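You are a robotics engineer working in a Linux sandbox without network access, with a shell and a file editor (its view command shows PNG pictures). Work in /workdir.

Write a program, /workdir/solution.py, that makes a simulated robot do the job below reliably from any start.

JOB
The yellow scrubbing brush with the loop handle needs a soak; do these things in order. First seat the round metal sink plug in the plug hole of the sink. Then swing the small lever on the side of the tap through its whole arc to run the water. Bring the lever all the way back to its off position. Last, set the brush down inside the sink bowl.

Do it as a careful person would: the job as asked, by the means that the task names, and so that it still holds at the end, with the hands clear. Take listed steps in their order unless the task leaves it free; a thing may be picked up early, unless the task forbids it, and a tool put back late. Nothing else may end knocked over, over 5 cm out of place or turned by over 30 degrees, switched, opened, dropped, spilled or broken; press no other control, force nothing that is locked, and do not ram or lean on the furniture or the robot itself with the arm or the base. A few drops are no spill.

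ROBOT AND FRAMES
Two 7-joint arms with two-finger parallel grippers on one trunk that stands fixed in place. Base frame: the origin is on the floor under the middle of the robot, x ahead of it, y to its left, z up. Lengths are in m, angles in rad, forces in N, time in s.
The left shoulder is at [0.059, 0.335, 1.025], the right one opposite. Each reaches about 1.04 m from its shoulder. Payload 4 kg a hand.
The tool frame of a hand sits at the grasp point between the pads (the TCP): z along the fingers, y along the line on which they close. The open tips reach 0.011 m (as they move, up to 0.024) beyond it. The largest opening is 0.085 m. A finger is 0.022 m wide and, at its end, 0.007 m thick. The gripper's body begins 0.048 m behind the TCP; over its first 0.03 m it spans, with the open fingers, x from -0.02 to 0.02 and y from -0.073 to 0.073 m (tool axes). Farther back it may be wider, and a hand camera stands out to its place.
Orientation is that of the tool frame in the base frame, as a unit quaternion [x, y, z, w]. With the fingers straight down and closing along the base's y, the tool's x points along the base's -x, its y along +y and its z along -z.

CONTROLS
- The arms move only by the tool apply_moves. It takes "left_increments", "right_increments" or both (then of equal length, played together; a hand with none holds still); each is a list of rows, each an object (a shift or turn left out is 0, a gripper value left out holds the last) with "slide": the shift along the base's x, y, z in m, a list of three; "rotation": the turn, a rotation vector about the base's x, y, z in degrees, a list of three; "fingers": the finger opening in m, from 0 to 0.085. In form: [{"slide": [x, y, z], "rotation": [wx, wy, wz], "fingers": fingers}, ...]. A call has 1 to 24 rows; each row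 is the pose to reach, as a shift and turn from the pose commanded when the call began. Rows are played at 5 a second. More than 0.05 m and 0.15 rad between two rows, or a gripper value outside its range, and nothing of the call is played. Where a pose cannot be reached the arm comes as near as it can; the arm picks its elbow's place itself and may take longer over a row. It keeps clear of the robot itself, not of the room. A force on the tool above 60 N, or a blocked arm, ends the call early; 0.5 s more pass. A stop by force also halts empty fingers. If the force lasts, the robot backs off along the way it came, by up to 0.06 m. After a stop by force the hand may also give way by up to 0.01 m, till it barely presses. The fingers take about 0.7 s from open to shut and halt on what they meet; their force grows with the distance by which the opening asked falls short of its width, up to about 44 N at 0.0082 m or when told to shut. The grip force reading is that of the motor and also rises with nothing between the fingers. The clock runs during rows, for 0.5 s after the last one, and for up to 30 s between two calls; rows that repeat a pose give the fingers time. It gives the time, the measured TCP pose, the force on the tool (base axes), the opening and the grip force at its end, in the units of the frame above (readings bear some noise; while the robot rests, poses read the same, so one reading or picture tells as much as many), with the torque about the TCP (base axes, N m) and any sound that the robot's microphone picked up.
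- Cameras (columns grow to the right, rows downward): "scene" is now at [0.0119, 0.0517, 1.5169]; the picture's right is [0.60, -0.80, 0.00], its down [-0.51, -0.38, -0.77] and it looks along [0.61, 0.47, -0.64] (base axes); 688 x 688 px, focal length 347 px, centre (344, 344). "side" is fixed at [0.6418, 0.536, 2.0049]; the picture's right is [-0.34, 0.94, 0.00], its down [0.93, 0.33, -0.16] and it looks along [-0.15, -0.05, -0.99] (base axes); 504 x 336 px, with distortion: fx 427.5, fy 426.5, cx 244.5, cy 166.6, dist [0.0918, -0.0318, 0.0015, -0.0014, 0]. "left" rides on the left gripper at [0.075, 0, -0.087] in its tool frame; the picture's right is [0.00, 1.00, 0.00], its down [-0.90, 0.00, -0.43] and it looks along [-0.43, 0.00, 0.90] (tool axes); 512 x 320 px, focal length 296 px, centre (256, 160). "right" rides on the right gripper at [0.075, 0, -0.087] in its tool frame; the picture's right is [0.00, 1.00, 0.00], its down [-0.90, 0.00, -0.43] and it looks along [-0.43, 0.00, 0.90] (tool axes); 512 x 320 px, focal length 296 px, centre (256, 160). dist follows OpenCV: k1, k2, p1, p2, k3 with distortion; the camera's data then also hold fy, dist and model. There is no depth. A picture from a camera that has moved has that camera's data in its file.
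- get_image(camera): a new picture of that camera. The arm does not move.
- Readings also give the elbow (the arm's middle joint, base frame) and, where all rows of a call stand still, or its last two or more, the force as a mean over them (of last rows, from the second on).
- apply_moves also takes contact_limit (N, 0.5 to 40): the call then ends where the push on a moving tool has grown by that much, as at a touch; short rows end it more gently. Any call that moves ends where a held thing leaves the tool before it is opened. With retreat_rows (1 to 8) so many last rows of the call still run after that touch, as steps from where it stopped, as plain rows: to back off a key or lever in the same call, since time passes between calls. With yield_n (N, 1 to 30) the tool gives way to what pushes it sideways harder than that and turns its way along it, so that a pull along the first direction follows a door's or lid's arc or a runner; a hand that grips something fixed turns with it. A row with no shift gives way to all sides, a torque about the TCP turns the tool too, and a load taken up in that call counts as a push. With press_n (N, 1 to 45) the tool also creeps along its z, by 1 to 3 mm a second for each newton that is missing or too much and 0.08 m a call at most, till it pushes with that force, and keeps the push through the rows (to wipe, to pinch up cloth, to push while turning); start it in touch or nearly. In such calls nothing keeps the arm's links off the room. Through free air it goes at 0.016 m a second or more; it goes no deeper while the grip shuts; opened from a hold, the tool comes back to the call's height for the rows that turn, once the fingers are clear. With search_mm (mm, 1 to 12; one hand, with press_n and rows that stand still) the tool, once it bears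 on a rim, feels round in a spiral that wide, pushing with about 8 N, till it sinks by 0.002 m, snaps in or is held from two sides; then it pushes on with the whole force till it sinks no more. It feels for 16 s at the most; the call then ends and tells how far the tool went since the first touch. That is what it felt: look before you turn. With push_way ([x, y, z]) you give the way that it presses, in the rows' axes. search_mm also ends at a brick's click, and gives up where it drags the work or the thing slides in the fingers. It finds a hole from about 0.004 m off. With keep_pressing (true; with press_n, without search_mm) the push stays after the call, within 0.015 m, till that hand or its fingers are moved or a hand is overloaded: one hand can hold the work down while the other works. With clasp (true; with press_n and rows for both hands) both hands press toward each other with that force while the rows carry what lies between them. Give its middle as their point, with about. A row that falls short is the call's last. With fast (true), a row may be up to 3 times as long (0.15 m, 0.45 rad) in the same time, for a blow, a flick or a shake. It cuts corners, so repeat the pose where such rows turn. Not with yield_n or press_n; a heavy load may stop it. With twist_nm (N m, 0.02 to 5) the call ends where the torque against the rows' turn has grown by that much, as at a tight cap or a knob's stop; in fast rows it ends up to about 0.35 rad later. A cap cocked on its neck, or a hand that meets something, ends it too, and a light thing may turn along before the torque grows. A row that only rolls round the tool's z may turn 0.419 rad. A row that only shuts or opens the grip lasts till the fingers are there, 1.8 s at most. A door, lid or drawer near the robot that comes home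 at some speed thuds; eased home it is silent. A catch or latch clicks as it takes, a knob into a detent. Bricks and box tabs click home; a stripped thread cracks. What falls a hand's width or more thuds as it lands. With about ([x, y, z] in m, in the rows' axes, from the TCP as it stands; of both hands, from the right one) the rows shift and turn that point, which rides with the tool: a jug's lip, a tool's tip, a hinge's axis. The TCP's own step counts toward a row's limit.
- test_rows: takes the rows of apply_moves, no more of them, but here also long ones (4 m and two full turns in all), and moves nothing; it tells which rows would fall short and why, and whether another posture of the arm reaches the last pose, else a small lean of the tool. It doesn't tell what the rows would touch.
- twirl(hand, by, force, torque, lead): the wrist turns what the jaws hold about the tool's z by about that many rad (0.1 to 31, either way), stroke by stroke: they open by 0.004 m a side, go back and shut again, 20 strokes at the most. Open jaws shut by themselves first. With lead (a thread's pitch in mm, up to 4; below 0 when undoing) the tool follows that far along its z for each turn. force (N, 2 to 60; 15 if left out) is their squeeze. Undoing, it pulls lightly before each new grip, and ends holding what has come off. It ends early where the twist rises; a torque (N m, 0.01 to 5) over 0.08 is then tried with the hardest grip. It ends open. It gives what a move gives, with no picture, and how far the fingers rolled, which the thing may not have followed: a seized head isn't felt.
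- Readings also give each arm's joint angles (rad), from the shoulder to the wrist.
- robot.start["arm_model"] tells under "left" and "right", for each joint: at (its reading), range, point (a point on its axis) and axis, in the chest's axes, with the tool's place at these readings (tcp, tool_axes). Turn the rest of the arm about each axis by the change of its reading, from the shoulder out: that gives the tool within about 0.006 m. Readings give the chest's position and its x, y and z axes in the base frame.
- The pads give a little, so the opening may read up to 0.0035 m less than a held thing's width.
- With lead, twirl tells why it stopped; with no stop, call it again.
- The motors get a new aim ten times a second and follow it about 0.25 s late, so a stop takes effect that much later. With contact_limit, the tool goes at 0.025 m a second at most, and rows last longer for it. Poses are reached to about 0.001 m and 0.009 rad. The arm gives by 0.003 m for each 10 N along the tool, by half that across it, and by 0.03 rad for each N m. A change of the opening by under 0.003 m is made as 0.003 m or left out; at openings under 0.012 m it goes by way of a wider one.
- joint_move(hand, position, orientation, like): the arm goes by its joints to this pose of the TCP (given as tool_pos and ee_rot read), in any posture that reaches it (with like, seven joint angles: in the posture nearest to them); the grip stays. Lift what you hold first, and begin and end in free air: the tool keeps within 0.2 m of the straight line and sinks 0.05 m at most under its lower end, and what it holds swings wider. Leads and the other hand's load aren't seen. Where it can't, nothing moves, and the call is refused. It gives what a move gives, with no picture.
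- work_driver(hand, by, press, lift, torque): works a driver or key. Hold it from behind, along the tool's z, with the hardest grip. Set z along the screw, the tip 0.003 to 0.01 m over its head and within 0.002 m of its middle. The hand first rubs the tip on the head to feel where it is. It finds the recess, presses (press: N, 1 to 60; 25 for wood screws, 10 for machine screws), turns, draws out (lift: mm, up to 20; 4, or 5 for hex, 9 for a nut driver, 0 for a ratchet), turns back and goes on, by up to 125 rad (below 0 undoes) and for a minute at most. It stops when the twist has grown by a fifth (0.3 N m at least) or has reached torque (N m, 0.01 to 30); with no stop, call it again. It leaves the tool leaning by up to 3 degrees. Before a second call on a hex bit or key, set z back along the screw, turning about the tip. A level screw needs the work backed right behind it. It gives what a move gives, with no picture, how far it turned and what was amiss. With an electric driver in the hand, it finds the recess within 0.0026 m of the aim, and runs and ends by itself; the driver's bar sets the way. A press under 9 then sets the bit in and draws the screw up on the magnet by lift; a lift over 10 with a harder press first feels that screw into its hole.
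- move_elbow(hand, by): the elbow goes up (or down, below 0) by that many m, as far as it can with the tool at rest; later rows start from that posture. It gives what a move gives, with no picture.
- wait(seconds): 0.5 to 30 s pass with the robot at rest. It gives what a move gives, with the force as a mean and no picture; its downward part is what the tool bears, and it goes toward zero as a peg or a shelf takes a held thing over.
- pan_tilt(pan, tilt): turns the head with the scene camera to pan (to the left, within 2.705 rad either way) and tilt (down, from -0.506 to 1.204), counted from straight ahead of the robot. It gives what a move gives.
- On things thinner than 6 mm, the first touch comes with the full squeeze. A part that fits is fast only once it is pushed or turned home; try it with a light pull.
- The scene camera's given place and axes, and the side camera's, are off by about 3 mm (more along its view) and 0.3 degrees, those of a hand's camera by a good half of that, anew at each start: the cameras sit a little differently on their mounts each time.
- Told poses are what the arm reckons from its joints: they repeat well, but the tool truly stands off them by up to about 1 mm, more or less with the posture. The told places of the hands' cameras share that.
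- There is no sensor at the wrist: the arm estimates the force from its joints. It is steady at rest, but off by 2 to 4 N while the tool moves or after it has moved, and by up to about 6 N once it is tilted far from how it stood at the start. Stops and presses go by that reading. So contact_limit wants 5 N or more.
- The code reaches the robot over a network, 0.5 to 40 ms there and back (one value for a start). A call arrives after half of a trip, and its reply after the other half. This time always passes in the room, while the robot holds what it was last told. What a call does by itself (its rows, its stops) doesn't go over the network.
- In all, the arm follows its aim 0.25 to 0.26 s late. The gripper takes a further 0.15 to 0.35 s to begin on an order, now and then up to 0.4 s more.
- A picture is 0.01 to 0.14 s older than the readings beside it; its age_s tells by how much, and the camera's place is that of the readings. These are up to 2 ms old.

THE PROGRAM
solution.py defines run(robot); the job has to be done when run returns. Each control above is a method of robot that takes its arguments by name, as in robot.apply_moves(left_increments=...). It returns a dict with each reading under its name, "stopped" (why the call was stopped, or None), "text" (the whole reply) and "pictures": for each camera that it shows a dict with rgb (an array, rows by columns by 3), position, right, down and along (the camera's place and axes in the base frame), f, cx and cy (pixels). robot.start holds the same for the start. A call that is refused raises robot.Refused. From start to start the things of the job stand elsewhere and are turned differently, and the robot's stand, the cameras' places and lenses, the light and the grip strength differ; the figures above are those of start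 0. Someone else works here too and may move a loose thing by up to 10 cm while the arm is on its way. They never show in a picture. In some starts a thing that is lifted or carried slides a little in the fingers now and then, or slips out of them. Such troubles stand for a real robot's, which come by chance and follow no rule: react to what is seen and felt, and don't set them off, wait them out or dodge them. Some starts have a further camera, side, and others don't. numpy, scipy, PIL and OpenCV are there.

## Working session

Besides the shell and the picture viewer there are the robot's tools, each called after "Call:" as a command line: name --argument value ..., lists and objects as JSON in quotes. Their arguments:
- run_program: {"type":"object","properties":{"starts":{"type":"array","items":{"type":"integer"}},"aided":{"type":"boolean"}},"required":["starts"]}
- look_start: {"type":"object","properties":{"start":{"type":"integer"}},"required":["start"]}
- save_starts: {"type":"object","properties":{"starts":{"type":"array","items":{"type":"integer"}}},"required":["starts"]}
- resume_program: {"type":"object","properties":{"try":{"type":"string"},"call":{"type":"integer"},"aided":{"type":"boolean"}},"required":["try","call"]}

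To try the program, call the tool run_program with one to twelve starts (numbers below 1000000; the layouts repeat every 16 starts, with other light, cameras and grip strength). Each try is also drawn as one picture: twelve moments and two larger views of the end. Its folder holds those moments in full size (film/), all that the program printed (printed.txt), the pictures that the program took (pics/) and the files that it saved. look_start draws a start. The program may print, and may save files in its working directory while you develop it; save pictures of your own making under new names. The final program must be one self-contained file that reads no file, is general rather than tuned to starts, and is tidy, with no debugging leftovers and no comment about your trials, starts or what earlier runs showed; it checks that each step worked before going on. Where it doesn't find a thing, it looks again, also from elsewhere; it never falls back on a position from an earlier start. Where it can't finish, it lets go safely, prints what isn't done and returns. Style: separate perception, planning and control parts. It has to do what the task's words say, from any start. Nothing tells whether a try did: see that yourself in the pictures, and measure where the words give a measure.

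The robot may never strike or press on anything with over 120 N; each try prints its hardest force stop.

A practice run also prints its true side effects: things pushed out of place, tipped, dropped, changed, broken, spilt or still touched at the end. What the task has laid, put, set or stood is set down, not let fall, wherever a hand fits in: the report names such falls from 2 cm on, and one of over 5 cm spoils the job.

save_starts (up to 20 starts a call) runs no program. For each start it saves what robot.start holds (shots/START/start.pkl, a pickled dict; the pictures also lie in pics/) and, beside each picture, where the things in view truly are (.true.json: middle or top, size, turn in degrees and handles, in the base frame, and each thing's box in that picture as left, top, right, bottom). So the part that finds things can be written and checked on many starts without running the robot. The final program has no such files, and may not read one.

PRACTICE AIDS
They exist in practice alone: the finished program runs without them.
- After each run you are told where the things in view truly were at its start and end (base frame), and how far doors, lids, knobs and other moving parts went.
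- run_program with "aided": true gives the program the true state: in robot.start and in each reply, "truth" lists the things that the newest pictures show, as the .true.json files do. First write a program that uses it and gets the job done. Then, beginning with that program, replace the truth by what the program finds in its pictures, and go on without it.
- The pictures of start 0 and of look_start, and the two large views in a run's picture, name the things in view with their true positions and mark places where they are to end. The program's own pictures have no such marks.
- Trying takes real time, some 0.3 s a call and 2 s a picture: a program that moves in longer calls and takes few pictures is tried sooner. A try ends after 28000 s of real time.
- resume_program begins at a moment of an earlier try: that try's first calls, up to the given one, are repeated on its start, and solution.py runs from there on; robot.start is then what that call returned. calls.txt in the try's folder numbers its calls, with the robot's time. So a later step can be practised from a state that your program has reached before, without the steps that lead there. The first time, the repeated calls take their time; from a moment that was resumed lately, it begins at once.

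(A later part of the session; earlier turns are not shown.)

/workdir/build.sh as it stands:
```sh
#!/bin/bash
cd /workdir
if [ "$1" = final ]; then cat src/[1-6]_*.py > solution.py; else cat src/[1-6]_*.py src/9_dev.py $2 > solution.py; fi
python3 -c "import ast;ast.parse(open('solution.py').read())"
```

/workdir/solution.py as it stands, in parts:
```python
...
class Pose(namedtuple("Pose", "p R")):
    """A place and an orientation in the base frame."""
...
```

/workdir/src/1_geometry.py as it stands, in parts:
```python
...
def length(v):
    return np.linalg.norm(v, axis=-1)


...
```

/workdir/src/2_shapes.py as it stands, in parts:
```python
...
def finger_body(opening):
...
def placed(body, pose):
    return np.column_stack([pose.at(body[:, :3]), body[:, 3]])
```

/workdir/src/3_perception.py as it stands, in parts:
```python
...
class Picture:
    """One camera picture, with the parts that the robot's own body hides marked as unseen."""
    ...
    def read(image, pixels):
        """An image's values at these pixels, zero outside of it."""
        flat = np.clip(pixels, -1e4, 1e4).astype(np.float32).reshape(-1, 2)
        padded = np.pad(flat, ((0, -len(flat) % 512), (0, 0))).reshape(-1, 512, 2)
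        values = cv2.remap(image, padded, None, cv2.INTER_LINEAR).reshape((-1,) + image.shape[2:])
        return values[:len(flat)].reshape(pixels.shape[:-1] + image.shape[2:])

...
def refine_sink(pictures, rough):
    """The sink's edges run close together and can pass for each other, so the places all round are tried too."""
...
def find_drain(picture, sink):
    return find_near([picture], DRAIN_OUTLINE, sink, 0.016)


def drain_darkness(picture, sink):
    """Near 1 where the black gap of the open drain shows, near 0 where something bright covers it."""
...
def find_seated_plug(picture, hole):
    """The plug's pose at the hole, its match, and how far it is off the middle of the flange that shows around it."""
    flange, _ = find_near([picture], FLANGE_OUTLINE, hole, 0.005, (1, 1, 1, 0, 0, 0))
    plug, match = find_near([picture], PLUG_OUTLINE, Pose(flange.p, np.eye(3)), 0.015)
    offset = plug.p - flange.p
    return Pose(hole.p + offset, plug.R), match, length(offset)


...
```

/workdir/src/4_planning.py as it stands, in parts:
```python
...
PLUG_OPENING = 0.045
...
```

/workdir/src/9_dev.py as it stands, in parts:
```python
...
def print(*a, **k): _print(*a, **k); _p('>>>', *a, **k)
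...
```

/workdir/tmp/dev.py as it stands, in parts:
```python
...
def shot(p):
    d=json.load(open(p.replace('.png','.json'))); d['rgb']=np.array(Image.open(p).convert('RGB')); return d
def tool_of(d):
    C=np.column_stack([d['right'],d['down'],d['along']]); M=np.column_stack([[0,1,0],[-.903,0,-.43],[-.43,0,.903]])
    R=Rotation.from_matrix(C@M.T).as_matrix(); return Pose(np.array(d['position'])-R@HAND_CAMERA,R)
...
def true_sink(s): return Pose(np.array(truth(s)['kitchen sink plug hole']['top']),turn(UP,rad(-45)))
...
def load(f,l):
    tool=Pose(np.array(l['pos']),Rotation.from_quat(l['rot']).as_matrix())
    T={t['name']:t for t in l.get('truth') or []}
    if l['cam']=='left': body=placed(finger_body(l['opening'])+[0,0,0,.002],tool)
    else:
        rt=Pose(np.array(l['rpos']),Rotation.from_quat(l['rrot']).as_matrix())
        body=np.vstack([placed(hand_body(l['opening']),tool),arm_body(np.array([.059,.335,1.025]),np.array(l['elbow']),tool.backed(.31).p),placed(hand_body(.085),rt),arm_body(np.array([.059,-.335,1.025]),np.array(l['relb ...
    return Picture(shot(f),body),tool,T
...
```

```bash
cd /workdir && cat > tmp/t34.py <<'E'
exec(open('/workdir/tmp/dev.py').read())
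from multiprocessing import Pool
def hp(f,o):
    dd=shot(f); return Picture(dd,placed(finger_body(o)+[0,0,0,.002],tool_of(dd)))
def job(d):
    s=int(d.split('start')[1]); S=true_sink(s)
    fs=sorted(f for f in glob.glob(d+'/pics/*_left.png') if '000_' not in f)
    if len(fs)<8: return d,'-'
    sink,_=refine_sink([hp(f,.085) for f in fs[:2]],S)
    T=[tool_of(shot(f)).p-S.p for f in fs]
    i=next((k for k,t in enumerate(T) if length(t[:2])<.03 and .125<t[2]<.17 and k+2<len(T) and T[k+1][2]<.1 and T[k+2][2]<.11 and length(T[k+2][:2])<.035),None)
    if i is None: return d,'-'
    A,B=hp(fs[i],.02),hp(fs[i+2],PLUG_OPENING)
    h,m=find_drain(A,sink)
    p,mp,off=find_seated_plug(B,h)
    return d[5:],f'open {drain_darkness(A,sink):.2f} seated {drain_darkness(B,h):.2f} m {mp:.2f} off {off*1000:.1f}'
ds=sorted(glob.glob('runs/00[89]_start*')+glob.glob('runs/01[0-9]_start*'))
with Pool(2) as p:
    R=p.map(job,ds)
for a,b in zip(R[::2],R[1::2]+[('','')]): print(*a,'  |  ',*b)
E
python3 tmp/t34.py
```

```text
008_start1 open 0.83 seated 0.15 m 0.30 off 13.1   |   008_start2 open 0.84 seated 0.16 m 0.33 off 6.6
008_start3 open 0.84 seated 0.36 m 0.37 off 6.5   |   008_start4 open 0.85 seated 0.21 m 0.37 off 3.7
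008_start5 open 0.86 seated 0.14 m 0.31 off 1.5   |   008_start6 open 0.84 seated 0.31 m 0.36 off 3.6
009_start10 open 0.84 seated -0.59 m 0.71 off 0.2   |   009_start11 open 0.84 seated 0.23 m 0.71 off 0.8
009_start12 open 0.81 seated -0.14 m 0.78 off 0.6   |   009_start7 open 0.83 seated 0.25 m 0.70 off 1.3
009_start8 open 0.84 seated 0.03 m 0.72 off 1.7   |   009_start9 open 0.82 seated 0.17 m 0.65 off 1.2
010_start13 open 0.80 seated 0.07 m 0.72 off 0.8   |   010_start14 open 0.82 seated 0.27 m 0.69 off 1.3
010_start15 open 0.80 seated 0.13 m 0.70 off 1.1   |   011_start10 open 0.84 seated -0.60 m 0.70 off 0.6
011_start3 open 0.83 seated 0.27 m 0.66 off 1.7   |   runs/011_start5 -
011_start6 open 0.83 seated 0.22 m 0.71 off 0.7   |   runs/011_start8 -
011_start9 open 0.81 seated 0.23 m 0.70 off 0.9   |   runs/012_start9 -
013_start11 open 0.83 seated -0.26 m 0.72 off 1.9   |   013_start5 open 0.85 seated 0.22 m 0.67 off 0.8
013_start7 open 0.84 seated 0.27 m 0.75 off 0.6   |   013_start8 open 0.85 seated -0.61 m 0.70 off 1.1
014_start112 open 0.84 seated -0.59 m 0.68 off 0.4   |   014_start113 open 0.81 seated 0.23 m 0.69 off 1.1
014_start114 open 0.83 seated -0.50 m 0.69 off 0.8   |   014_start115 open 0.84 seated 0.27 m 0.68 off 1.5
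014_start116 open 0.78 seated 0.24 m 0.71 off 1.9   |   014_start117 open 0.85 seated -0.60 m 0.67 off 0.6
014_start118 open 0.84 seated -0.57 m 0.69 off 0.9   |   014_start119 open 0.84 seated -0.60 m 0.72 off 1.0
015_start113 open 0.82 seated -0.33 m 0.74 off 0.9   |   015_start115 open 0.84 seated 0.29 m 0.67 off 1.6
016_start113 open 0.82 seated 0.23 m 0.70 off 0.8   |   016_start114 open 0.83 seated -0.51 m 0.70 off 0.2
016_start115 open 0.84 seated 0.15 m 0.76 off 0.7   |   016_start116 open 0.81 seated -0.24 m 0.73 off 1.3
017_start115 open 0.84 seated 0.24 m 0.71 off 1.9   |   017_start116 open 0.81 seated 0.19 m 0.68 off 0.8
017_start119 open 0.84 seated -0.64 m 0.68 off 1.3   |   017_start9 open 0.82 seated -0.39 m 0.69 off 0.3
018_start200 open 0.79 seated 0.21 m 0.69 off 1.4   |   018_start201 open 0.83 seated 0.17 m 0.67 off 0.8
018_start202 open 0.82 seated 0.14 m 0.70 off 0.5   |   018_start203 open 0.79 seated 0.18 m 0.73 off 0.7
018_start204 open 0.78 seated -0.14 m 0.75 off 0.2   |   018_start205 open 0.83 seated -0.52 m 0.76 off 1.1
018_start206 open 0.82 seated 0.21 m 0.71 off 0.6   |   018_start207 open 0.84 seated -0.43 m 0.68 off 0.3
019_start201 open 0.83 seated 0.16 m 0.66 off 0.9   |    
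```

```bash
cd /workdir && python3 - <<'E'
p='src/3_perception.py'; s=open(p).read()
s=s.replace('''    offset = plug.p - flange.p
    return Pose(hole.p + offset, plug.R), match, length(offset)
''','''    offset, covered = plug.p - flange.p, drain_darkness(picture, hole) < 0.6
    return Pose(hole.p + offset, plug.R), match * covered, length(offset)
''')
open(p,'w').write(s)
E
./build.sh final && cp solution.py tmp/final_v3.py && awk 'length>120' solution.py
```

```text
(no output)
```

Call:
run_program --starts '[208,209,210,211,212,213,214,215]'

```text
start 208: the program ran to its end; ended at 153 s after 104 calls; force stops 0; side effects: none; picture: runs/020_start208/film.png
truly, at the start (base frame, m): plug middle [0.561, 0.433, 0.923], turned -93.0 degrees; kitchen sink plug hole top [0.398, 0.766, 0.74], turned -45.0 degrees; tap lever middle [0.585, 0.869, 0.982], turned to -0.0 degrees (shut 0.0, open 40.0); scrubbing brush middle [0.68, 0.12, 0.952], turned -15.0 degrees; sink bowl inside top [0.377, 0.745, 0.74], turned -45.0 degrees; sponge middle [0.669, 0.298, 0.926]; tap spout middle [0.51, 0.84, 1.182], turned to 20.0 degrees (shut 0.0, open 60.0)
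truly, at the end (base frame, m): plug middle [0.398, 0.766, 0.754], turned -51.0 degrees; kitchen sink plug hole top [0.398, 0.766, 0.74], turned -45.0 degrees; tap lever middle [0.585, 0.869, 0.982], turned to -0.0 degrees (shut 0.0, open 40.0); scrubbing brush middle [0.384, 0.643, 0.782], turned 150.0 degrees; sink bowl inside top [0.377, 0.745, 0.74], turned -45.0 degrees; pump valve middle [0.364, -0.673, 0.99], turned to -0.0 degrees (shut 0.0, open 90.0); tap spout middle [0.51, 0.84, 1.182], turned to 20.0 degrees (shut 0.0, open 60.0)
truly, parts that move: tap lever turns from 0 (shut) to 40 (open) degrees: -0 at the start, -0 to 40 on the way, -0 at the end; tap spout turns from 0 (shut) to 60 (open) degrees: 20 at the start, 20 to 20 on the way, 20 at the end; top drawer slides from 0 (shut) to 475 (open) mm: 0 at the start, 0 to 0 on the way, 0 at the end; right kitchen window bolt slides from 0 (shut) to 26 (open) mm: -0 at the start, -0 to -0 on the way, -0 at the end; left kitchen window bolt slides from 0 (shut) to 26 (open) mm: -0 at the start, -0 to -0 on the way, -0 at the end; second drawer slides from 0 (shut) to 475 (open) mm: 0 at the start, 0 to 0 on the way, 0 at the end; pump valve turns from 0 (shut) to 90 (open) degrees: -0 at the start, -0 to -0 on the way, -0 at the end
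The plug is pressed in 0.4 mm off centre and holds under a light pull.
The lever is against its stop at 40 degrees.
The lever is against its stop at 0 degrees.
The brush rests in the bowl.
The job is done.

start 209: the program ran to its end; ended at 158 s after 105 calls; force stops 0; side effects: none; picture: runs/020_start209/film.png
truly, at the start (base frame, m): plug middle [0.444, 0.277, 0.923], turned 31.0 degrees; kitchen sink plug hole top [0.398, 0.766, 0.74], turned -45.0 degrees; tap lever middle [0.585, 0.869, 0.982], turned to -0.0 degrees (shut 0.0, open 40.0); scrubbing brush middle [0.589, 0.181, 0.952], turned -70.0 degrees; sink bowl inside top [0.377, 0.745, 0.74], turned -45.0 degrees; sponge middle [0.683, 0.262, 0.926]; tap spout middle [0.51, 0.84, 1.182], turned to 20.0 degrees (shut 0.0, open 60.0)
truly, at the end (base frame, m): plug middle [0.398, 0.766, 0.754], turned 94.0 degrees; kitchen sink plug hole top [0.398, 0.766, 0.74], turned -45.0 degrees; tap lever middle [0.585, 0.869, 0.982], turned to -0.0 degrees (shut 0.0, open 40.0); scrubbing brush middle [0.384, 0.648, 0.782], turned -30.0 degrees; sink bowl inside top [0.377, 0.745, 0.74], turned -45.0 degrees; pump valve middle [0.364, -0.673, 0.99], turned to -0.0 degrees (shut 0.0, open 90.0); tap spout middle [0.51, 0.84, 1.182], turned to 20.0 degrees (shut 0.0, open 60.0)
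truly, parts that move: tap lever turns from 0 (shut) to 40 (open) degrees: -0 at the start, -0 to 40 on the way, -0 at the end; tap spout turns from 0 (shut) to 60 (open) degrees: 20 at the start, 20 to 20 on the way, 20 at the end; top drawer slides from 0 (shut) to 475 (open) mm: 0 at the start, 0 to 0 on the way, 0 at the end; right kitchen window bolt slides from 0 (shut) to 26 (open) mm: -0 at the start, -0 to -0 on the way, -0 at the end; left kitchen window bolt slides from 0 (shut) to 26 (open) mm: -0 at the start, -0 to -0 on the way, -0 at the end; second drawer slides from 0 (shut) to 475 (open) mm: 0 at the start, 0 to 0 on the way, 0 at the end; right sink cupboard door turns from 0 (shut) to 94 (open) degrees: 0 at the start, 0 to 0 on the way, 0 at the end; pump valve turns from 0 (shut) to 90 (open) degrees: -0 at the start, -0 to -0 on the way, -0 at the end
The plug is pressed in 0.5 mm off centre and holds under a light pull.
The lever is against its stop at 41 degrees.
The lever is against its stop at 0 degrees.
The brush rests in the bowl.
The job is done.

start 210: the program ran to its end; ended at 143 s after 94 calls; force stops 0; side effects: none; picture: runs/020_start210/film.png
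truly, at the start (base frame, m): plug middle [0.467, 0.382, 0.923], turned -5.0 degrees; kitchen sink plug hole top [0.398, 0.766, 0.74], turned -45.0 degrees; tap lever middle [0.585, 0.869, 0.982], turned to -0.0 degrees (shut 0.0, open 40.0); scrubbing brush middle [0.54, 0.227, 0.952], turned -104.0 degrees; sink bowl inside top [0.377, 0.745, 0.74], turned -45.0 degrees; sponge middle [0.694, 0.324, 0.926]; tap spout middle [0.51, 0.84, 1.182], turned to 20.0 degrees (shut 0.0, open 60.0)
truly, at the end (base frame, m): plug middle [0.398, 0.765, 0.754], turned 44.0 degrees; kitchen sink plug hole top [0.398, 0.766, 0.74], turned -45.0 degrees; tap lever middle [0.585, 0.869, 0.982], turned to 0.0 degrees (shut 0.0, open 40.0); scrubbing brush middle [0.384, 0.647, 0.782], turned -30.0 degrees; sink bowl inside top [0.377, 0.745, 0.74], turned -45.0 degrees; pump valve middle [0.364, -0.673, 0.99], turned to -0.0 degrees (shut 0.0, open 90.0); tap spout middle [0.51, 0.84, 1.182], turned to 20.0 degrees (shut 0.0, open 60.0)
truly, parts that move: tap lever turns from 0 (shut) to 40 (open) degrees: -0 at the start, -0 to 40 on the way, 0 at the end; tap spout turns from 0 (shut) to 60 (open) degrees: 20 at the start, 20 to 20 on the way, 20 at the end; right kitchen window bolt slides from 0 (shut) to 26 (open) mm: -0 at the start, -0 to -0 on the way, -0 at the end; left kitchen window bolt slides from 0 (shut) to 26 (open) mm: -0 at the start, -0 to -0 on the way, -0 at the end; top drawer slides from 0 (shut) to 475 (open) mm: 0 at the start, 0 to 0 on the way, 0 at the end; right sink cupboard door turns from 0 (shut) to 94 (open) degrees: 0 at the start, 0 to 0 on the way, 0 at the end; pump valve turns from 0 (shut) to 90 (open) degrees: -0 at the start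, -0 to -0 on the way, -0 at the end
The plug is pressed in 0.6 mm off centre and holds under a light pull.
The lever is against its stop at 40 degrees.
The lever is against its stop at 0 degrees.
The brush rests in the bowl.
The job is done.

start 211: the program ran to its end; ended at 168 s after 114 calls; force stops 0; side effects: none; picture: runs/020_start211/film.png
truly, at the start (base frame, m): plug middle [0.501, 0.477, 0.923], turned -120.0 degrees; kitchen sink plug hole top [0.363, 0.801, 0.74], turned -45.0 degrees; tap lever middle [0.55, 0.904, 0.982], turned to -0.0 degrees (shut 0.0, open 40.0); scrubbing brush middle [0.54, 0.242, 0.952], turned -21.0 degrees; sink bowl inside top [0.342, 0.78, 0.74], turned -45.0 degrees; sponge middle [0.653, 0.354, 0.926]; tap spout middle [0.475, 0.876, 1.182], turned to 20.0 degrees (shut 0.0, open 60.0)
truly, at the end (base frame, m): plug middle [0.363, 0.802, 0.754], turned -86.0 degrees; kitchen sink plug hole top [0.363, 0.801, 0.74], turned -45.0 degrees; tap lever middle [0.55, 0.904, 0.982], turned to -0.0 degrees (shut 0.0, open 40.0); scrubbing brush middle [0.24, 0.788, 0.782], turned 90.0 degrees; sink bowl inside top [0.342, 0.78, 0.74], turned -45.0 degrees; pump valve middle [0.329, -0.637, 0.99], turned to -0.0 degrees (shut 0.0, open 90.0)
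truly, parts that move: tap lever turns from 0 (shut) to 40 (open) degrees: -0 at the start, -0 to 40 on the way, -0 at the end; tap spout turns from 0 (shut) to 60 (open) degrees: 20 at the start, 20 to 20 on the way, 20 at the end; top drawer slides from 0 (shut) to 475 (open) mm: 0 at the start, 0 to 0 on the way, 0 at the end; right kitchen window bolt slides from 0 (shut) to 26 (open) mm: -0 at the start, -0 to -0 on the way, -0 at the end; left kitchen window bolt slides from 0 (shut) to 26 (open) mm: -0 at the start, -0 to -0 on the way, -0 at the end; second drawer slides from 0 (shut) to 475 (open) mm: 0 at the start, 0 to 0 on the way, 0 at the end; left sink cupboard door turns from 0 (shut) to 94 (open) degrees: 0 at the start, 0 to 0 on the way, 0 at the end; pump valve turns from 0 (shut) to 90 (open) degrees: -0 at the start, -0 to -0 on the way, -0 at the end
The plug is pressed in 0.9 mm off centre and holds under a light pull.
The lever is against its stop at 40 degrees.
The lever is against its stop at 0 degrees.
Trying the brush again; over the worktop, it slipped out of the fingers.
The brush rests in the bowl.
The job is done.

start 212: the program ran to its end; ended at 142 s after 94 calls; force stops 0; side effects: none; picture: runs/020_start212/film.png
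truly, at the start (base frame, m): plug middle [0.601, 0.385, 0.923], turned -14.0 degrees; kitchen sink plug hole top [0.398, 0.766, 0.74], turned -45.0 degrees; tap lever middle [0.585, 0.869, 0.982], turned to -0.0 degrees (shut 0.0, open 40.0); scrubbing brush middle [0.464, 0.294, 0.952], turned -66.0 degrees; sink bowl inside top [0.377, 0.745, 0.74], turned -45.0 degrees; sponge middle [0.681, 0.31, 0.926]
truly, at the end (base frame, m): plug middle [0.398, 0.767, 0.753], turned 26.0 degrees; kitchen sink plug hole top [0.398, 0.766, 0.74], turned -45.0 degrees; tap lever middle [0.585, 0.869, 0.982], turned to 0.0 degrees (shut 0.0, open 40.0); scrubbing brush middle [0.386, 0.643, 0.782], turned -30.0 degrees; sink bowl inside top [0.377, 0.745, 0.74], turned -45.0 degrees; pump valve middle [0.364, -0.673, 0.99], turned to -0.0 degrees (shut 0.0, open 90.0); tap spout middle [0.51, 0.84, 1.182], turned to 20.0 degrees (shut 0.0, open 60.0)
truly, parts that move: tap lever turns from 0 (shut) to 40 (open) degrees: -0 at the start, -0 to 40 on the way, 0 at the end; tap spout turns from 0 (shut) to 60 (open) degrees: 20 at the start, 20 to 20 on the way, 20 at the end; top drawer slides from 0 (shut) to 475 (open) mm: 0 at the start, 0 to 0 on the way, 0 at the end; second drawer slides from 0 (shut) to 475 (open) mm: 0 at the start, 0 to 0 on the way, 0 at the end; right kitchen window bolt slides from 0 (shut) to 26 (open) mm: -0 at the start, -0 to -0 on the way, -0 at the end; left kitchen window bolt slides from 0 (shut) to 26 (open) mm: -0 at the start, -0 to -0 on the way, -0 at the end; right sink cupboard door turns from 0 (shut) to 94 (open) degrees: 0 at the start, 0 to 0 on the way, 0 at the end; pump valve turns from 0 (shut) to 90 (open) degrees: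 -0 at the start, -0 to -0 on the way, -0 at the end
The plug is pressed in 1.8 mm off centre and holds under a light pull.
The lever is against its stop at 40 degrees.
The lever is against its stop at 0 degrees.
The brush rests in the bowl.
The job is done.

start 213: the program ran to its end; ended at 155 s after 110 calls; force stops 0; side effects: none; picture: runs/020_start213/film.png
truly, at the start (base frame, m): plug middle [0.602, 0.448, 0.923], turned -87.0 degrees; kitchen sink plug hole top [0.398, 0.766, 0.74], turned -45.0 degrees; tap lever middle [0.585, 0.869, 0.982], turned to -0.0 degrees (shut 0.0, open 40.0); scrubbing brush middle [0.45, 0.283, 0.952], turned 117.0 degrees; sink bowl inside top [0.377, 0.745, 0.74], turned -45.0 degrees; sponge middle [0.689, 0.319, 0.926]
truly, at the end (base frame, m): plug middle [0.398, 0.767, 0.753], turned -62.0 degrees; kitchen sink plug hole top [0.398, 0.766, 0.74], turned -45.0 degrees; tap lever middle [0.585, 0.869, 0.982], turned to 0.0 degrees (shut 0.0, open 40.0); scrubbing brush middle [0.383, 0.645, 0.782], turned 150.0 degrees; sink bowl inside top [0.377, 0.745, 0.74], turned -45.0 degrees; pump valve middle [0.364, -0.673, 0.99], turned to -0.0 degrees (shut 0.0, open 90.0); tap spout middle [0.51, 0.84, 1.182], turned to 20.0 degrees (shut 0.0, open 60.0)
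truly, parts that move: tap lever turns from 0 (shut) to 40 (open) degrees: -0 at the start, -0 to 40 on the way, 0 at the end; tap spout turns from 0 (shut) to 60 (open) degrees: 20 at the start, 20 to 20 on the way, 20 at the end; top drawer slides from 0 (shut) to 475 (open) mm: 0 at the start, 0 to 0 on the way, 0 at the end; right kitchen window bolt slides from 0 (shut) to 26 (open) mm: -0 at the start, -0 to -0 on the way, -0 at the end; left kitchen window bolt slides from 0 (shut) to 26 (open) mm: -0 at the start, -0 to -0 on the way, -0 at the end; right sink cupboard door turns from 0 (shut) to 94 (open) degrees: 0 at the start, 0 to 0 on the way, 0 at the end; pump valve turns from 0 (shut) to 90 (open) degrees: -0 at the start, -0 to -0 on the way, -0 at the end
Trying the plug again; over the worktop, it slipped out of the fingers.
The plug is pressed in 0.9 mm off centre and holds under a light pull.
The lever is against its stop at 41 degrees.
The lever is against its stop at 0 degrees.
The brush rests in the bowl.
The job is done.

start 214: the program ran to its end; ended at 9 s after 4 calls; force stops 0; side effects: none; picture: runs/020_start214/film.png
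truly, at the start (base frame, m): plug middle [0.489, 0.41, 0.923], turned 124.0 degrees; kitchen sink plug hole top [0.398, 0.766, 0.74], turned -45.0 degrees; tap lever middle [0.585, 0.869, 0.982], turned to -0.0 degrees (shut 0.0, open 40.0); scrubbing brush middle [0.608, 0.148, 0.952], turned -42.0 degrees; sink bowl inside top [0.377, 0.745, 0.74], turned -45.0 degrees; sponge middle [0.635, 0.264, 0.926]
truly, at the end (base frame, m): plug middle [0.489, 0.41, 0.923], turned 124.0 degrees; kitchen sink plug hole top [0.398, 0.766, 0.74], turned -45.0 degrees; tap lever middle [0.585, 0.869, 0.982], turned to -0.0 degrees (shut 0.0, open 40.0); scrubbing brush middle [0.608, 0.148, 0.952], turned -42.0 degrees; sink bowl inside top [0.377, 0.745, 0.74], turned -45.0 degrees; tap spout middle [0.51, 0.84, 1.182], turned to 20.0 degrees (shut 0.0, open 60.0); pump valve middle [0.364, -0.673, 0.99], turned to -0.0 degrees (shut 0.0, open 90.0)
truly, parts that move: tap lever turns from 0 (shut) to 40 (open) degrees: -0 at the start, -0 to -0 on the way, -0 at the end; tap spout turns from 0 (shut) to 60 (open) degrees: 20 at the start, 20 to 20 on the way, 20 at the end; pump valve turns from 0 (shut) to 90 (open) degrees: -0 at the start, -0 to -0 on the way, -0 at the end
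Not done: find the sink, seat the plug, run the water and shut it off, set the brush in the bowl (the arm fell short of a pose).

start 215: the program ran to its end; ended at 170 s after 114 calls; force stops 0; side effects: none; picture: runs/020_start215/film.png
truly, at the start (base frame, m): plug middle [0.515, 0.375, 0.923], turned 21.0 degrees; kitchen sink plug hole top [0.398, 0.766, 0.74], turned -45.0 degrees; tap lever middle [0.585, 0.869, 0.982], turned to -0.0 degrees (shut 0.0, open 40.0); scrubbing brush middle [0.618, 0.161, 0.952], turned 139.0 degrees; sink bowl inside top [0.377, 0.745, 0.74], turned -45.0 degrees; sponge middle [0.63, 0.315, 0.926]; tap spout middle [0.51, 0.84, 1.182], turned to 20.0 degrees (shut 0.0, open 60.0)
truly, at the end (base frame, m): plug middle [0.398, 0.767, 0.753], turned 60.0 degrees; kitchen sink plug hole top [0.398, 0.766, 0.74], turned -45.0 degrees; tap lever middle [0.585, 0.869, 0.982], turned to -0.0 degrees (shut 0.0, open 40.0); scrubbing brush middle [0.301, 0.825, 0.782], turned -105.0 degrees; sink bowl inside top [0.377, 0.745, 0.74], turned -45.0 degrees; pump valve middle [0.364, -0.673, 0.99], turned to -0.0 degrees (shut 0.0, open 90.0); tap spout middle [0.51, 0.84, 1.182], turned to 20.0 degrees (shut 0.0, open 60.0)
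truly, parts that move: tap lever turns from 0 (shut) to 40 (open) degrees: -0 at the start, -0 to 40 on the way, -0 at the end; tap spout turns from 0 (shut) to 60 (open) degrees: 20 at the start, 20 to 20 on the way, 20 at the end; top drawer slides from 0 (shut) to 475 (open) mm: 0 at the start, 0 to 0 on the way, 0 at the end; right kitchen window bolt slides from 0 (shut) to 26 (open) mm: -0 at the start, -0 to -0 on the way, -0 at the end; left kitchen window bolt slides from 0 (shut) to 26 (open) mm: -0 at the start, -0 to -0 on the way, -0 at the end; second drawer slides from 0 (shut) to 475 (open) mm: 0 at the start, 0 to 0 on the way, 0 at the end; pump valve turns from 0 (shut) to 90 (open) degrees: -0 at the start, -0 to -0 on the way, -0 at the end
The plug is pressed in 1.8 mm off centre and holds under a light pull.
The lever is against its stop at 40 degrees.
The lever is against its stop at 1 degrees.
Trying the brush again; over the worktop, it slipped out of the fingers.
The brush rests in the bowl.
The job is done.
```

```bash
cd /workdir; cat runs/020_start214/calls.txt; ls runs/020_start214 runs/020_start214/*; ./build.sh
```

```text
1 4.1 s apply_moves
2 7.6 s apply_moves
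3 8.3 s apply_moves
4 9.0 s apply_moves
runs/020_start214/calls.txt
runs/020_start214/film.png
runs/020_start214/printed.txt
runs/020_start214/solution.py

runs/020_start214:
calls.txt
film
film.png
pics
printed.txt
solution.py

runs/020_start214/film:
00_0s.png
01_0s.png
02_0s.png
03_8s.png
04_8s.png
05_8s.png
06_8s.png
07_8s.png
08_8s.png
09_9s.png
10_9s.png
11_9s.png

runs/020_start214/pics:
000_left.json
000_left.png
000_right.json
000_right.png
000_scene.json
000_scene.png
000_side.json
000_side.png
```

View /workdir/runs/020_start214/film.png

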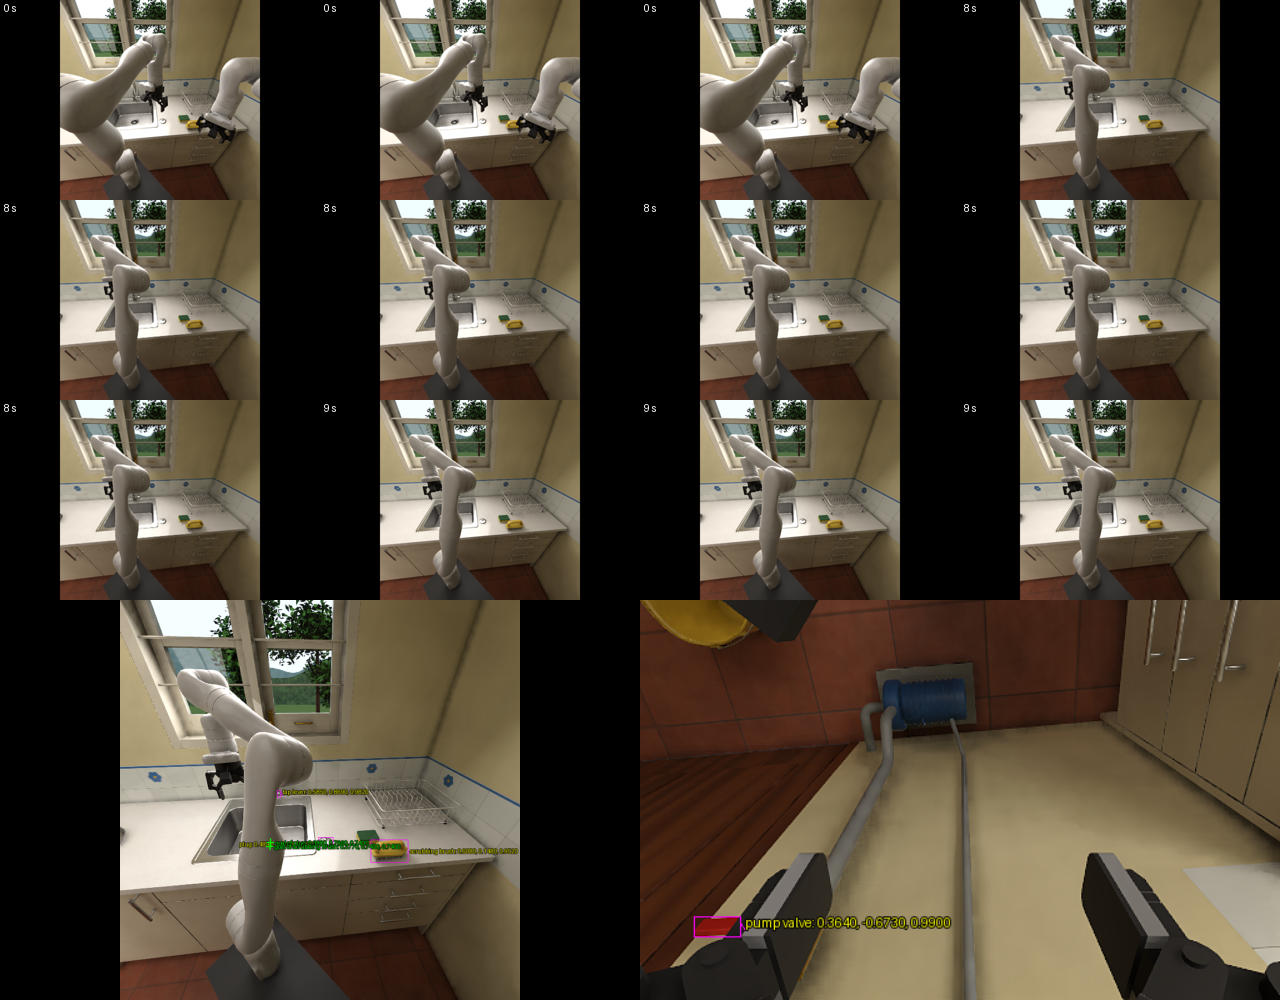

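Call:
save_starts --starts '[214,208,209,210,211,212,213,215,200,201,202,203,204,205,206,207,112,113,114,118]'

```text
shots/214: start.pkl, pics/000_scene.true.json, pics/000_right.true.json, pics/000_left.true.json, pics/000_side.true.json
shots/208: start.pkl, pics/000_scene.true.json, pics/000_right.true.json, pics/000_left.true.json, pics/000_side.true.json
shots/209: start.pkl, pics/000_scene.true.json, pics/000_right.true.json, pics/000_left.true.json, pics/000_side.true.json
shots/210: start.pkl, pics/000_scene.true.json, pics/000_right.true.json, pics/000_left.true.json, pics/000_side.true.json
shots/211: start.pkl, pics/000_scene.true.json, pics/000_right.true.json, pics/000_left.true.json, pics/000_side.true.json
shots/212: start.pkl, pics/000_scene.true.json, pics/000_right.true.json, pics/000_left.true.json, pics/000_side.true.json
shots/213: start.pkl, pics/000_scene.true.json, pics/000_right.true.json, pics/000_left.true.json, pics/000_side.true.json
shots/215: start.pkl, pics/000_scene.true.json, pics/000_right.true.json, pics/000_left.true.json, pics/000_side.true.json
shots/200: start.pkl, pics/000_scene.true.json, pics/000_right.true.json, pics/000_left.true.json, pics/000_side.true.json
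shots/201: start.pkl, pics/000_scene.true.json, pics/000_right.true.json, pics/000_left.true.json, pics/000_side.true.json
shots/202: start.pkl, pics/000_scene.true.json, pics/000_right.true.json, pics/000_left.true.json, pics/000_side.true.json
shots/203: start.pkl, pics/000_scene.true.json, pics/000_right.true.json, pics/000_left.true.json, pics/000_side.true.json
shots/204: start.pkl, pics/000_scene.true.json, pics/000_right.true.json, pics/000_left.true.json, pics/000_side.true.json
shots/205: start.pkl, pics/000_scene.true.json, pics/000_right.true.json, pics/000_left.true.json, pics/000_side.true.json
shots/206: start.pkl, pics/000_scene.true.json, pics/000_right.true.json, pics/000_left.true.json, pics/000_side.true.json
shots/207: start.pkl, pics/000_scene.true.json, pics/000_right.true.json, pics/000_left.true.json, pics/000_side.true.json
shots/112: start.pkl, pics/000_scene.true.json, pics/000_right.true.json, pics/000_left.true.json, pics/000_side.true.json
shots/113: start.pkl, pics/000_scene.true.json, pics/000_right.true.json, pics/000_left.true.json, pics/000_side.true.json
shots/114: start.pkl, pics/000_scene.true.json, pics/000_right.true.json, pics/000_left.true.json, pics/000_side.true.json
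shots/118: start.pkl, pics/000_scene.true.json, pics/000_right.true.json, pics/000_left.true.json, pics/000_side.true.json
```

```bash
cd /workdir && cat > tmp/t35.py <<'E'
import pickle,glob,numpy as np
ss=sorted((int(f.split('/')[1]) for f in glob.glob('shots/*/start.pkl')),key=lambda s:(s%16,s))
for s in ss:
    d=pickle.load(open(f'shots/{s}/start.pkl','rb'))
    print(s%16,s,d['left_tool_pos'],np.round(d['left_ee_rot'],2).tolist(),np.round(d['left_joint angles'],2).tolist(),'| R',np.round(d['right_tool_pos'],2).tolist(),np.round(d['right_joint angles'],2).tolist()[:3], np.round(d['head pan, tilt'],2).tolist())
d=pickle.load(open('shots/214/start.pkl','rb'))
print(d['arm_model']['left'])
E
python3 tmp/t35.py; cat tmp/kin.py | head -50; grep -h "swing_aside" runs/008_start6/dev.txt runs/019_start201/dev.txt runs/011_start6/dev.txt | cut -c1-200
```

```text
0 0 [0.3589, 0.4541, 1.1573] [0.0, 1.0, -0.0, 0.0] [-0.16, 0.02, 0.24, 1.48, -0.0, 1.64, -2.74] | R [0.38, 0.02, 1.22] [0.87, 0.46, 0.06] [0.65, 0.69]
0 112 [0.4017, 0.4556, 1.1578] [0.0, 1.0, 0.0, 0.0] [0.5, 0.16, 1.04, 1.4, -0.14, 1.66, -2.62] | R [0.46, 0.02, 1.16] [0.71, 0.59, -0.04] [0.67, 0.6]
0 208 [0.307, 0.4492, 1.1865] [-0.0, 1.0, 0.0, 0.0] [-0.58, -0.08, -0.11, 1.49, -0.01, 1.74, -2.68] | R [0.46, 0.05, 1.16] [0.76, 0.65, -0.03] [0.64, 0.57]
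1 1 [0.3935, 0.4883, 1.1577] [0.0, 1.0, 0.0, 0.0] [0.22, 0.15, 0.82, 1.38, -0.11, 1.66, -2.56] | R [0.37, 0.06, 1.16] [0.9, 0.48, 0.01] [0.7, 0.84]
1 113 [0.3709, 0.3963, 1.1949] [0.0, 1.0, 0.0, -0.0] [0.03, 0.02, 0.25, 1.37, -0.0, 1.76, -2.92] | R [0.46, 0.01, 1.16] [0.71, 0.56, 0.0] [0.76, 0.62]
1 209 [0.3101, 0.4465, 1.2226] [-0.0, 1.0, 0.0, 0.0] [-0.42, -0.06, 0.02, 1.35, 0.0, 1.85, -2.7] | R [0.37, 0.07, 1.16] [0.91, 0.5, 0.0] [0.72, 0.63]
2 2 [0.2962, 0.456, 1.2106] [-0.0, 1.0, -0.0, 0.0] [-0.87, -0.09, -0.32, 1.41, -0.03, 1.82, -2.6] | R [0.38, 0.01, 1.22] [0.83, 0.43, 0.02] [0.78, 0.66]
2 114 [0.3437, 0.4204, 1.1848] [0.0, 1.0, 0.0, 0.0] [-0.31, -0.03, 0.0, 1.44, 0.0, 1.73, -2.83] | R [0.46, 0.06, 1.16] [0.78, 0.68, 0.0] [0.74, 0.79]
2 210 [0.3146, 0.4434, 1.1967] [0.0, 1.0, 0.0, 0.0] [-0.67, -0.07, -0.22, 1.44, -0.01, 1.77, -2.7] | R [0.46, 0.04, 1.16] [0.72, 0.62, -0.08] [0.77, 0.71]
3 3 [0.3411, 0.4234, 1.2148] [-0.0, 1.0, 0.0, 0.0] [-0.1, -0.03, 0.22, 1.34, 0.01, 1.82, -2.83] | R [0.46, 0.06, 1.16] [0.76, 0.67, -0.03] [0.79, 0.82]
3 211 [0.3986, 0.484, 1.1586] [0.0, 1.0, 0.0, 0.0] [0.43, 0.2, 1.11, 1.38, -0.18, 1.67, -2.49] | R [0.46, 0.03, 1.16] [0.72, 0.6, -0.02] [0.77, 0.65]
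4 4 [0.3892, 0.5197, 1.1574] [0.0, 1.0, -0.0, 0.0] [-0.15, 0.16, 0.47, 1.34, -0.08, 1.66, -2.53] | R [0.46, 0.06, 1.16] [0.76, 0.66, -0.03] [0.86, 0.74]
4 212 [0.3489, 0.4166, 1.1576] [0.0, 1.0, 0.0, 0.0] [-0.3, -0.03, -0.0, 1.53, 0.0, 1.64, -2.84] | R [0.46, 0.04, 1.16] [0.72, 0.62, -0.07] [0.77, 0.81]
5 5 [0.4044, 0.4868, 1.1576] [0.0, 1.0, 0.0, 0.0] [-0.12, 0.15, 0.39, 1.34, -0.06, 1.66, -2.64] | R [0.37, 0.06, 1.16] [0.89, 0.47, -0.0] [0.79, 0.78]
5 213 [0.3437, 0.4211, 1.1879] [0.0, 1.0, 0.0, 0.0] [-0.31, -0.03, 0.0, 1.43, 0.0, 1.74, -2.83] | R [0.46, 0.06, 1.16] [0.76, 0.67, -0.04] [0.91, 0.63]
6 6 [0.3623, 0.4878, 1.1572] [0.0, 1.0, 0.0, 0.0] [-0.09, 0.06, 0.42, 1.45, -0.02, 1.64, -2.62] | R [0.38, 0.03, 1.16] [0.85, 0.42, 0.0] [0.67, 0.76]
6 118 [0.3713, 0.5263, 1.1573] [-0.0, 1.0, 0.0, 0.0] [-0.09, 0.13, 0.58, 1.38, -0.07, 1.65, -2.49] | R [0.37, 0.07, 1.16] [0.91, 0.49, 0.01] [0.72, 0.8]
6 214 [0.3172, 0.3322, 1.2216] [0.0, 1.0, 0.0, -0.0] [-1.18, -0.16, -0.9, 1.37, -0.13, 1.87, -2.89] | R [0.37, 0.03, 1.16] [0.86, 0.42, 0.0] [0.69, 0.57]
7 7 [0.359, 0.4086, 1.158] [0.0, 1.0, 0.0, 0.0] [-0.3, -0.01, -0.04, 1.51, -0.0, 1.64, -2.88] | R [0.46, 0.02, 1.16] [0.72, 0.57, 0.0] [0.69, 0.63]
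7 215 [0.308, 0.4475, 1.158] [0.0, 1.0, 0.0, -0.0] [-1.73, -0.18, -1.03, 1.57, -0.15, 1.67, -2.44] | R [0.46, 0.04, 1.16] [0.72, 0.62, -0.08] [0.72, 0.58]
8 8 [0.3402, 0.4235, 1.2024] [0.0, 1.0, 0.0, 0.0] [-0.26, -0.03, 0.06, 1.39, 0.0, 1.78, -2.82] | R [0.46, 0.02, 1.16] [0.71, 0.58, -0.02] [0.66, 0.66]
8 200 [0.345, 0.5342, 1.1575] [0.0, 1.0, 0.0, 0.0] [-0.35, 0.08, 0.31, 1.42, -0.03, 1.65, -2.48] | R [0.38, 0.02, 1.19] [0.84, 0.41, 0.01] [0.63, 0.65]
9 9 [0.3445, 0.4197, 1.2166] [0.0, 1.0, -0.0, 0.0] [-0.08, -0.02, 0.22, 1.33, 0.0, 1.83, -2.84] | R [0.46, 0.04, 1.16] [0.72, 0.62, -0.08] [0.75, 0.82]
9 201 [0.343, 0.4751, 1.198] [0.0, 1.0, 0.0, 0.0] [-0.21, 0.02, 0.27, 1.36, -0.0, 1.77, -2.66] | R [0.38, 0.02, 1.16] [0.89, 0.39, 0.1] [0.75, 0.61]
10 10 [0.2979, 0.4539, 1.2287] [0.0, 1.0, 0.0, 0.0] [-0.48, -0.08, 0.0, 1.34, 0.0, 1.87, -2.65] | R [0.46, 0.01, 1.16] [0.66, 0.56, -0.1] [0.66, 0.77]
10 202 [0.2964, 0.3514, 1.2214] [0.0, 1.0, 0.0, 0.0] [-1.44, -0.29, -0.86, 1.41, -0.23, 1.91, -2.62] | R [0.46, 0.01, 1.16] [0.71, 0.56, 0.0] [0.65, 0.74]
11 11 [0.388, 0.4936, 1.1575] [-0.0, 1.0, 0.0, 0.0] [0.0, 0.13, 0.56, 1.38, -0.07, 1.65, -2.6] | R [0.46, 0.06, 1.16] [0.76, 0.67, -0.04] [0.65, 0.64]
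11 203 [0.3449, 0.42, 1.2155] [0.0, 1.0, 0.0, 0.0] [-0.15, -0.02, 0.16, 1.33, 0.0, 1.83, -2.83] | R [0.37, 0.04, 1.16] [0.86, 0.42, 0.0] [0.66, 0.67]
12 12 [0.3851, 0.4948, 1.1578] [0.0, 1.0, 0.0, 0.0] [0.04, 0.12, 0.6, 1.39, -0.07, 1.65, -2.58] | R [0.46, 0.04, 1.16] [0.73, 0.63, -0.07] [0.76, 0.55]
12 204 [0.3092, 0.4468, 1.1573] [0.0, 1.0, 0.0, 0.0] [-0.57, -0.09, -0.11, 1.58, -0.01, 1.64, -2.68] | R [0.37, 0.06, 1.18] [0.92, 0.49, 0.07] [0.74, 0.68]
13 13 [0.3069, 0.4483, 1.2256] [0.0, 1.0, 0.0, 0.0] [-0.4, -0.07, 0.05, 1.35, 0.0, 1.86, -2.7] | R [0.38, 0.0, 1.23] [0.82, 0.42, 0.02] [0.63, 0.84]
13 205 [0.3683, 0.5075, 1.1575] [0.0, 1.0, 0.0, 0.0] [-0.14, 0.1, 0.44, 1.41, -0.04, 1.65, -2.56] | R [0.37, 0.05, 1.16] [0.89, 0.45, 0.03] [0.62, 0.59]
14 14 [0.3365, 0.4269, 1.1964] [-0.0, 1.0, 0.0, -0.0] [-0.36, -0.04, -0.02, 1.41, 0.0, 1.77, -2.8] | R [0.46, 0.05, 1.16] [0.75, 0.66, -0.05] [0.62, 0.86]
14 206 [0.3364, 0.4915, 1.1577] [0.0, 1.0, 0.0, 0.0] [-0.39, 0.01, 0.15, 1.49, -0.0, 1.64, -2.61] | R [0.38, 0.01, 1.23] [0.81, 0.42, -0.0] [0.61, 0.74]
15 15 [0.3426, 0.4214, 1.2157] [0.0, 1.0, 0.0, 0.0] [-0.2, -0.02, 0.11, 1.33, 0.0, 1.83, -2.83] | R [0.37, 0.05, 1.2] [0.88, 0.5, 0.01] [0.69, 0.77]
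15 207 [0.4302, 0.4508, 1.1572] [0.0, 1.0, 0.0, 0.0] [0.41, 0.23, 0.98, 1.33, -0.2, 1.68, -2.6] | R [0.46, 0.06, 1.16] [0.78, 0.68, 0.0] [0.7, 0.75]
{'at': [-1.1767, -0.16336, -0.89692, 1.37061, -0.13299, 1.87221, -2.89358], 'range': [[-3.05433, 3.05433], [-2.19911, 2.19911], [-3.05433, 3.05433], [0.03491, 2.53073], [-3.05433, 3.05433], [-2.04204, 2.04204], [-3.05433, 3.05433]], 'point': [[0.06, 0.33, -0.1284], [0.055, 0.3321, 0.0], [0.036, 0.3029, 0.2076], [0.0247, 0.2653, 0.4143], [0.2195, 0.3078, 0.4752], [0.3177, 0.3324, 0.5065], [0.3175, 0.3322, 0.339]], 'axis': [[0.0, 0.0, -1.0], [-0.9233, 0.384, 0.0], [-0.0625, -0.1502, 0.9867], [-0.2802, 0.9515, 0.1271], [0.9264, 0.2333, 0.2957], [-0.2444, 0.9697, 0.0005], [-0.0014, 0.0002, -1.0]], 'slides': [False, False, False, False, False, False, False], 'tcp': [0.3173, 0.3322, 0.197], 'tool_axes': [[-1.0, 0.0012, 0.0014], [0.0012, 1.0, 0.0002], [-0.0014, 0.0002, -1.0]]}
import numpy as np
from scipy.spatial.transform import Rotation as Rot
U=np.array([.70711,-.70711,0]);V=np.array([.70711,.70711,0]);Z=np.array([0,0,1.]);rad=np.radians
S=np.array([.059,.335,1.025])
def unit(v): return np.asarray(v,float)/np.linalg.norm(v)
def frame(z,xh):
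    z=unit(z); x=unit(np.asarray(xh,float)-z*np.dot(xh,z)); return np.column_stack([x,np.cross(z,x),z])
def hd(a): return np.array([np.cos(a),np.sin(a),0])
def rot(ax,a): return Rot.from_rotvec(unit(ax)*a).as_matrix()
def down(yaw,tilt=0,lean=None):
    lean=yaw if lean is None else lean
    return rot(np.cross(hd(lean),Z),tilt)@frame(-Z,-hd(yaw))
def post(p,R):
    W=p-.31*R[:,2]; d=np.linalg.norm(W-S); e=(W-S)/d; up=unit(Z-e*e[2]); a=(.421**2-.314**2+d*d)/(2*d)
    E=S+a*e+np.sqrt(max(0,.421**2-a*a))*up; f=unit(W-E); a6=unit(np.cross(f,R[:,2])); a4=np.cross(up,e)
    q5=np.arctan2(np.cross(a4,a6)@f,a4@a6); q6=np.arccos(f@R[:,2]); q7=np.arctan2(np.cross(a6,R[:,1])@R[:,2],a6@R[:,1])%(2*np.pi)-np.pi
    return np.round([d,E[2],q5,q6,q7],2)
def slerp(A,B,n=6):
    w=Rot.from_matrix(B[1]@A[1].T).as_rotvec(); print('turn',np.degrees(np.linalg.norm(w)))
    for i in range(n+1): print('  ',post(A[0]+(B[0]-A[0])*i/n,Rot.from_rotvec(w*i/n).as_matrix()@A[1]))
if __name__=='__main__':
    hole=np.array([.398,.766,.74]); Rh=down(rad(20),rad(15))
    print(post(hole+.3*Z-.1*V,Rh),post(hole+.037*Z,Rh))
    piv=hole+.205*V+.065*U; piv[2]=.962
    lev=lambda a,r=.085: piv+r*(Z*np.cos(a)-V*np.sin(a))
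    for z in [(-.74,.54,-.4),(-.6,.6,-.52),(-.65,.7,-.3)]:
        z=unit(z[0]*U+z[1]*V+z[2]*Z); y=unit(np.cross(z,lev(rad(20))-piv)); x=np.cross(y,z)
        if x[2]<0: x=-x
        Rl=frame(z,x); print(post(lev(0),Rl),post(lev(.7),Rl))
        slerp((hole+.3*Z-.1*V,Rh),(lev(0)-.16*z-.1*V,Rl))
  [1] t3.4 swing_aside<survey [0.3625, 0.4878, 1.1572] F[-0.6, -0.2, 0.3] op0.0851 q[-0.1, 0.1, 0.4, 1.4, -0.0, 1.6, -2.6] e1.445  
  [2] t6.5 swing_aside<survey [0.0792, 0.6653, 1.2251] F[1.3, 0.2, 1.5] op0.0851 q[-0.7, 0.1, 0.9, 1.2, -0.1, 1.9, -2.6] e1.443  
  [1] t4.1 swing_aside<survey [0.343, 0.4751, 1.198] F[-1.0, -0.1, -1.1] op0.0851 q[-0.2, 0.0, 0.3, 1.4, -0.0, 1.8, -2.7] e1.445  
  [2] t7.3 swing_aside<survey [0.0812, 0.6646, 1.2253] F[1.5, 0.2, -1.0] op0.0851 q[-0.8, 0.1, 0.8, 1.2, -0.1, 1.9, -2.6] e1.4438  
  [1] t4.1 swing_aside<survey [0.3623, 0.4878, 1.1573] F[-0.1, 0.3, 1.9] op0.0851 q[-0.1, 0.1, 0.4, 1.4, -0.0, 1.6, -2.6] e1.4451  
  [2] t6.4 swing_aside<survey [0.0785, 0.6651, 1.225] F[0.8, 0.0, 0.3] op0.0851 q[-0.7, 0.1, 1.0, 1.2, -0.1, 1.9, -2.6] e1.4431  
```

Call:
run_program --starts '[214]' --aided true

```text
start 214: the program ran to its end; ended at 9 s after 4 calls; force stops 0; side effects: none; picture: runs/022_start214/film.png
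truly, at the start (base frame, m): plug middle [0.489, 0.41, 0.923], turned 124.0 degrees; kitchen sink plug hole top [0.398, 0.766, 0.74], turned -45.0 degrees; tap lever middle [0.585, 0.869, 0.982], turned to -0.0 degrees (shut 0.0, open 40.0); scrubbing brush middle [0.608, 0.148, 0.952], turned -42.0 degrees; sink bowl inside top [0.377, 0.745, 0.74], turned -45.0 degrees; sponge middle [0.635, 0.264, 0.926]
truly, at the end (base frame, m): plug middle [0.489, 0.41, 0.923], turned 124.0 degrees; kitchen sink plug hole top [0.398, 0.766, 0.74], turned -45.0 degrees; tap lever middle [0.585, 0.869, 0.982], turned to -0.0 degrees (shut 0.0, open 40.0); scrubbing brush middle [0.608, 0.148, 0.952], turned -42.0 degrees; sink bowl inside top [0.377, 0.745, 0.74], turned -45.0 degrees; tap spout middle [0.51, 0.84, 1.182], turned to 20.0 degrees (shut 0.0, open 60.0); pump valve middle [0.364, -0.673, 0.99], turned to -0.0 degrees (shut 0.0, open 90.0)
truly, parts that move: tap lever turns from 0 (shut) to 40 (open) degrees: -0 at the start, -0 to -0 on the way, -0 at the end; tap spout turns from 0 (shut) to 60 (open) degrees: 20 at the start, 20 to 20 on the way, 20 at the end; pump valve turns from 0 (shut) to 90 (open) degrees: -0 at the start, -0 to -0 on the way, -0 at the end
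Not done: find the sink, seat the plug, run the water and shut it off, set the brush in the bowl (the arm fell short of a pose).
```

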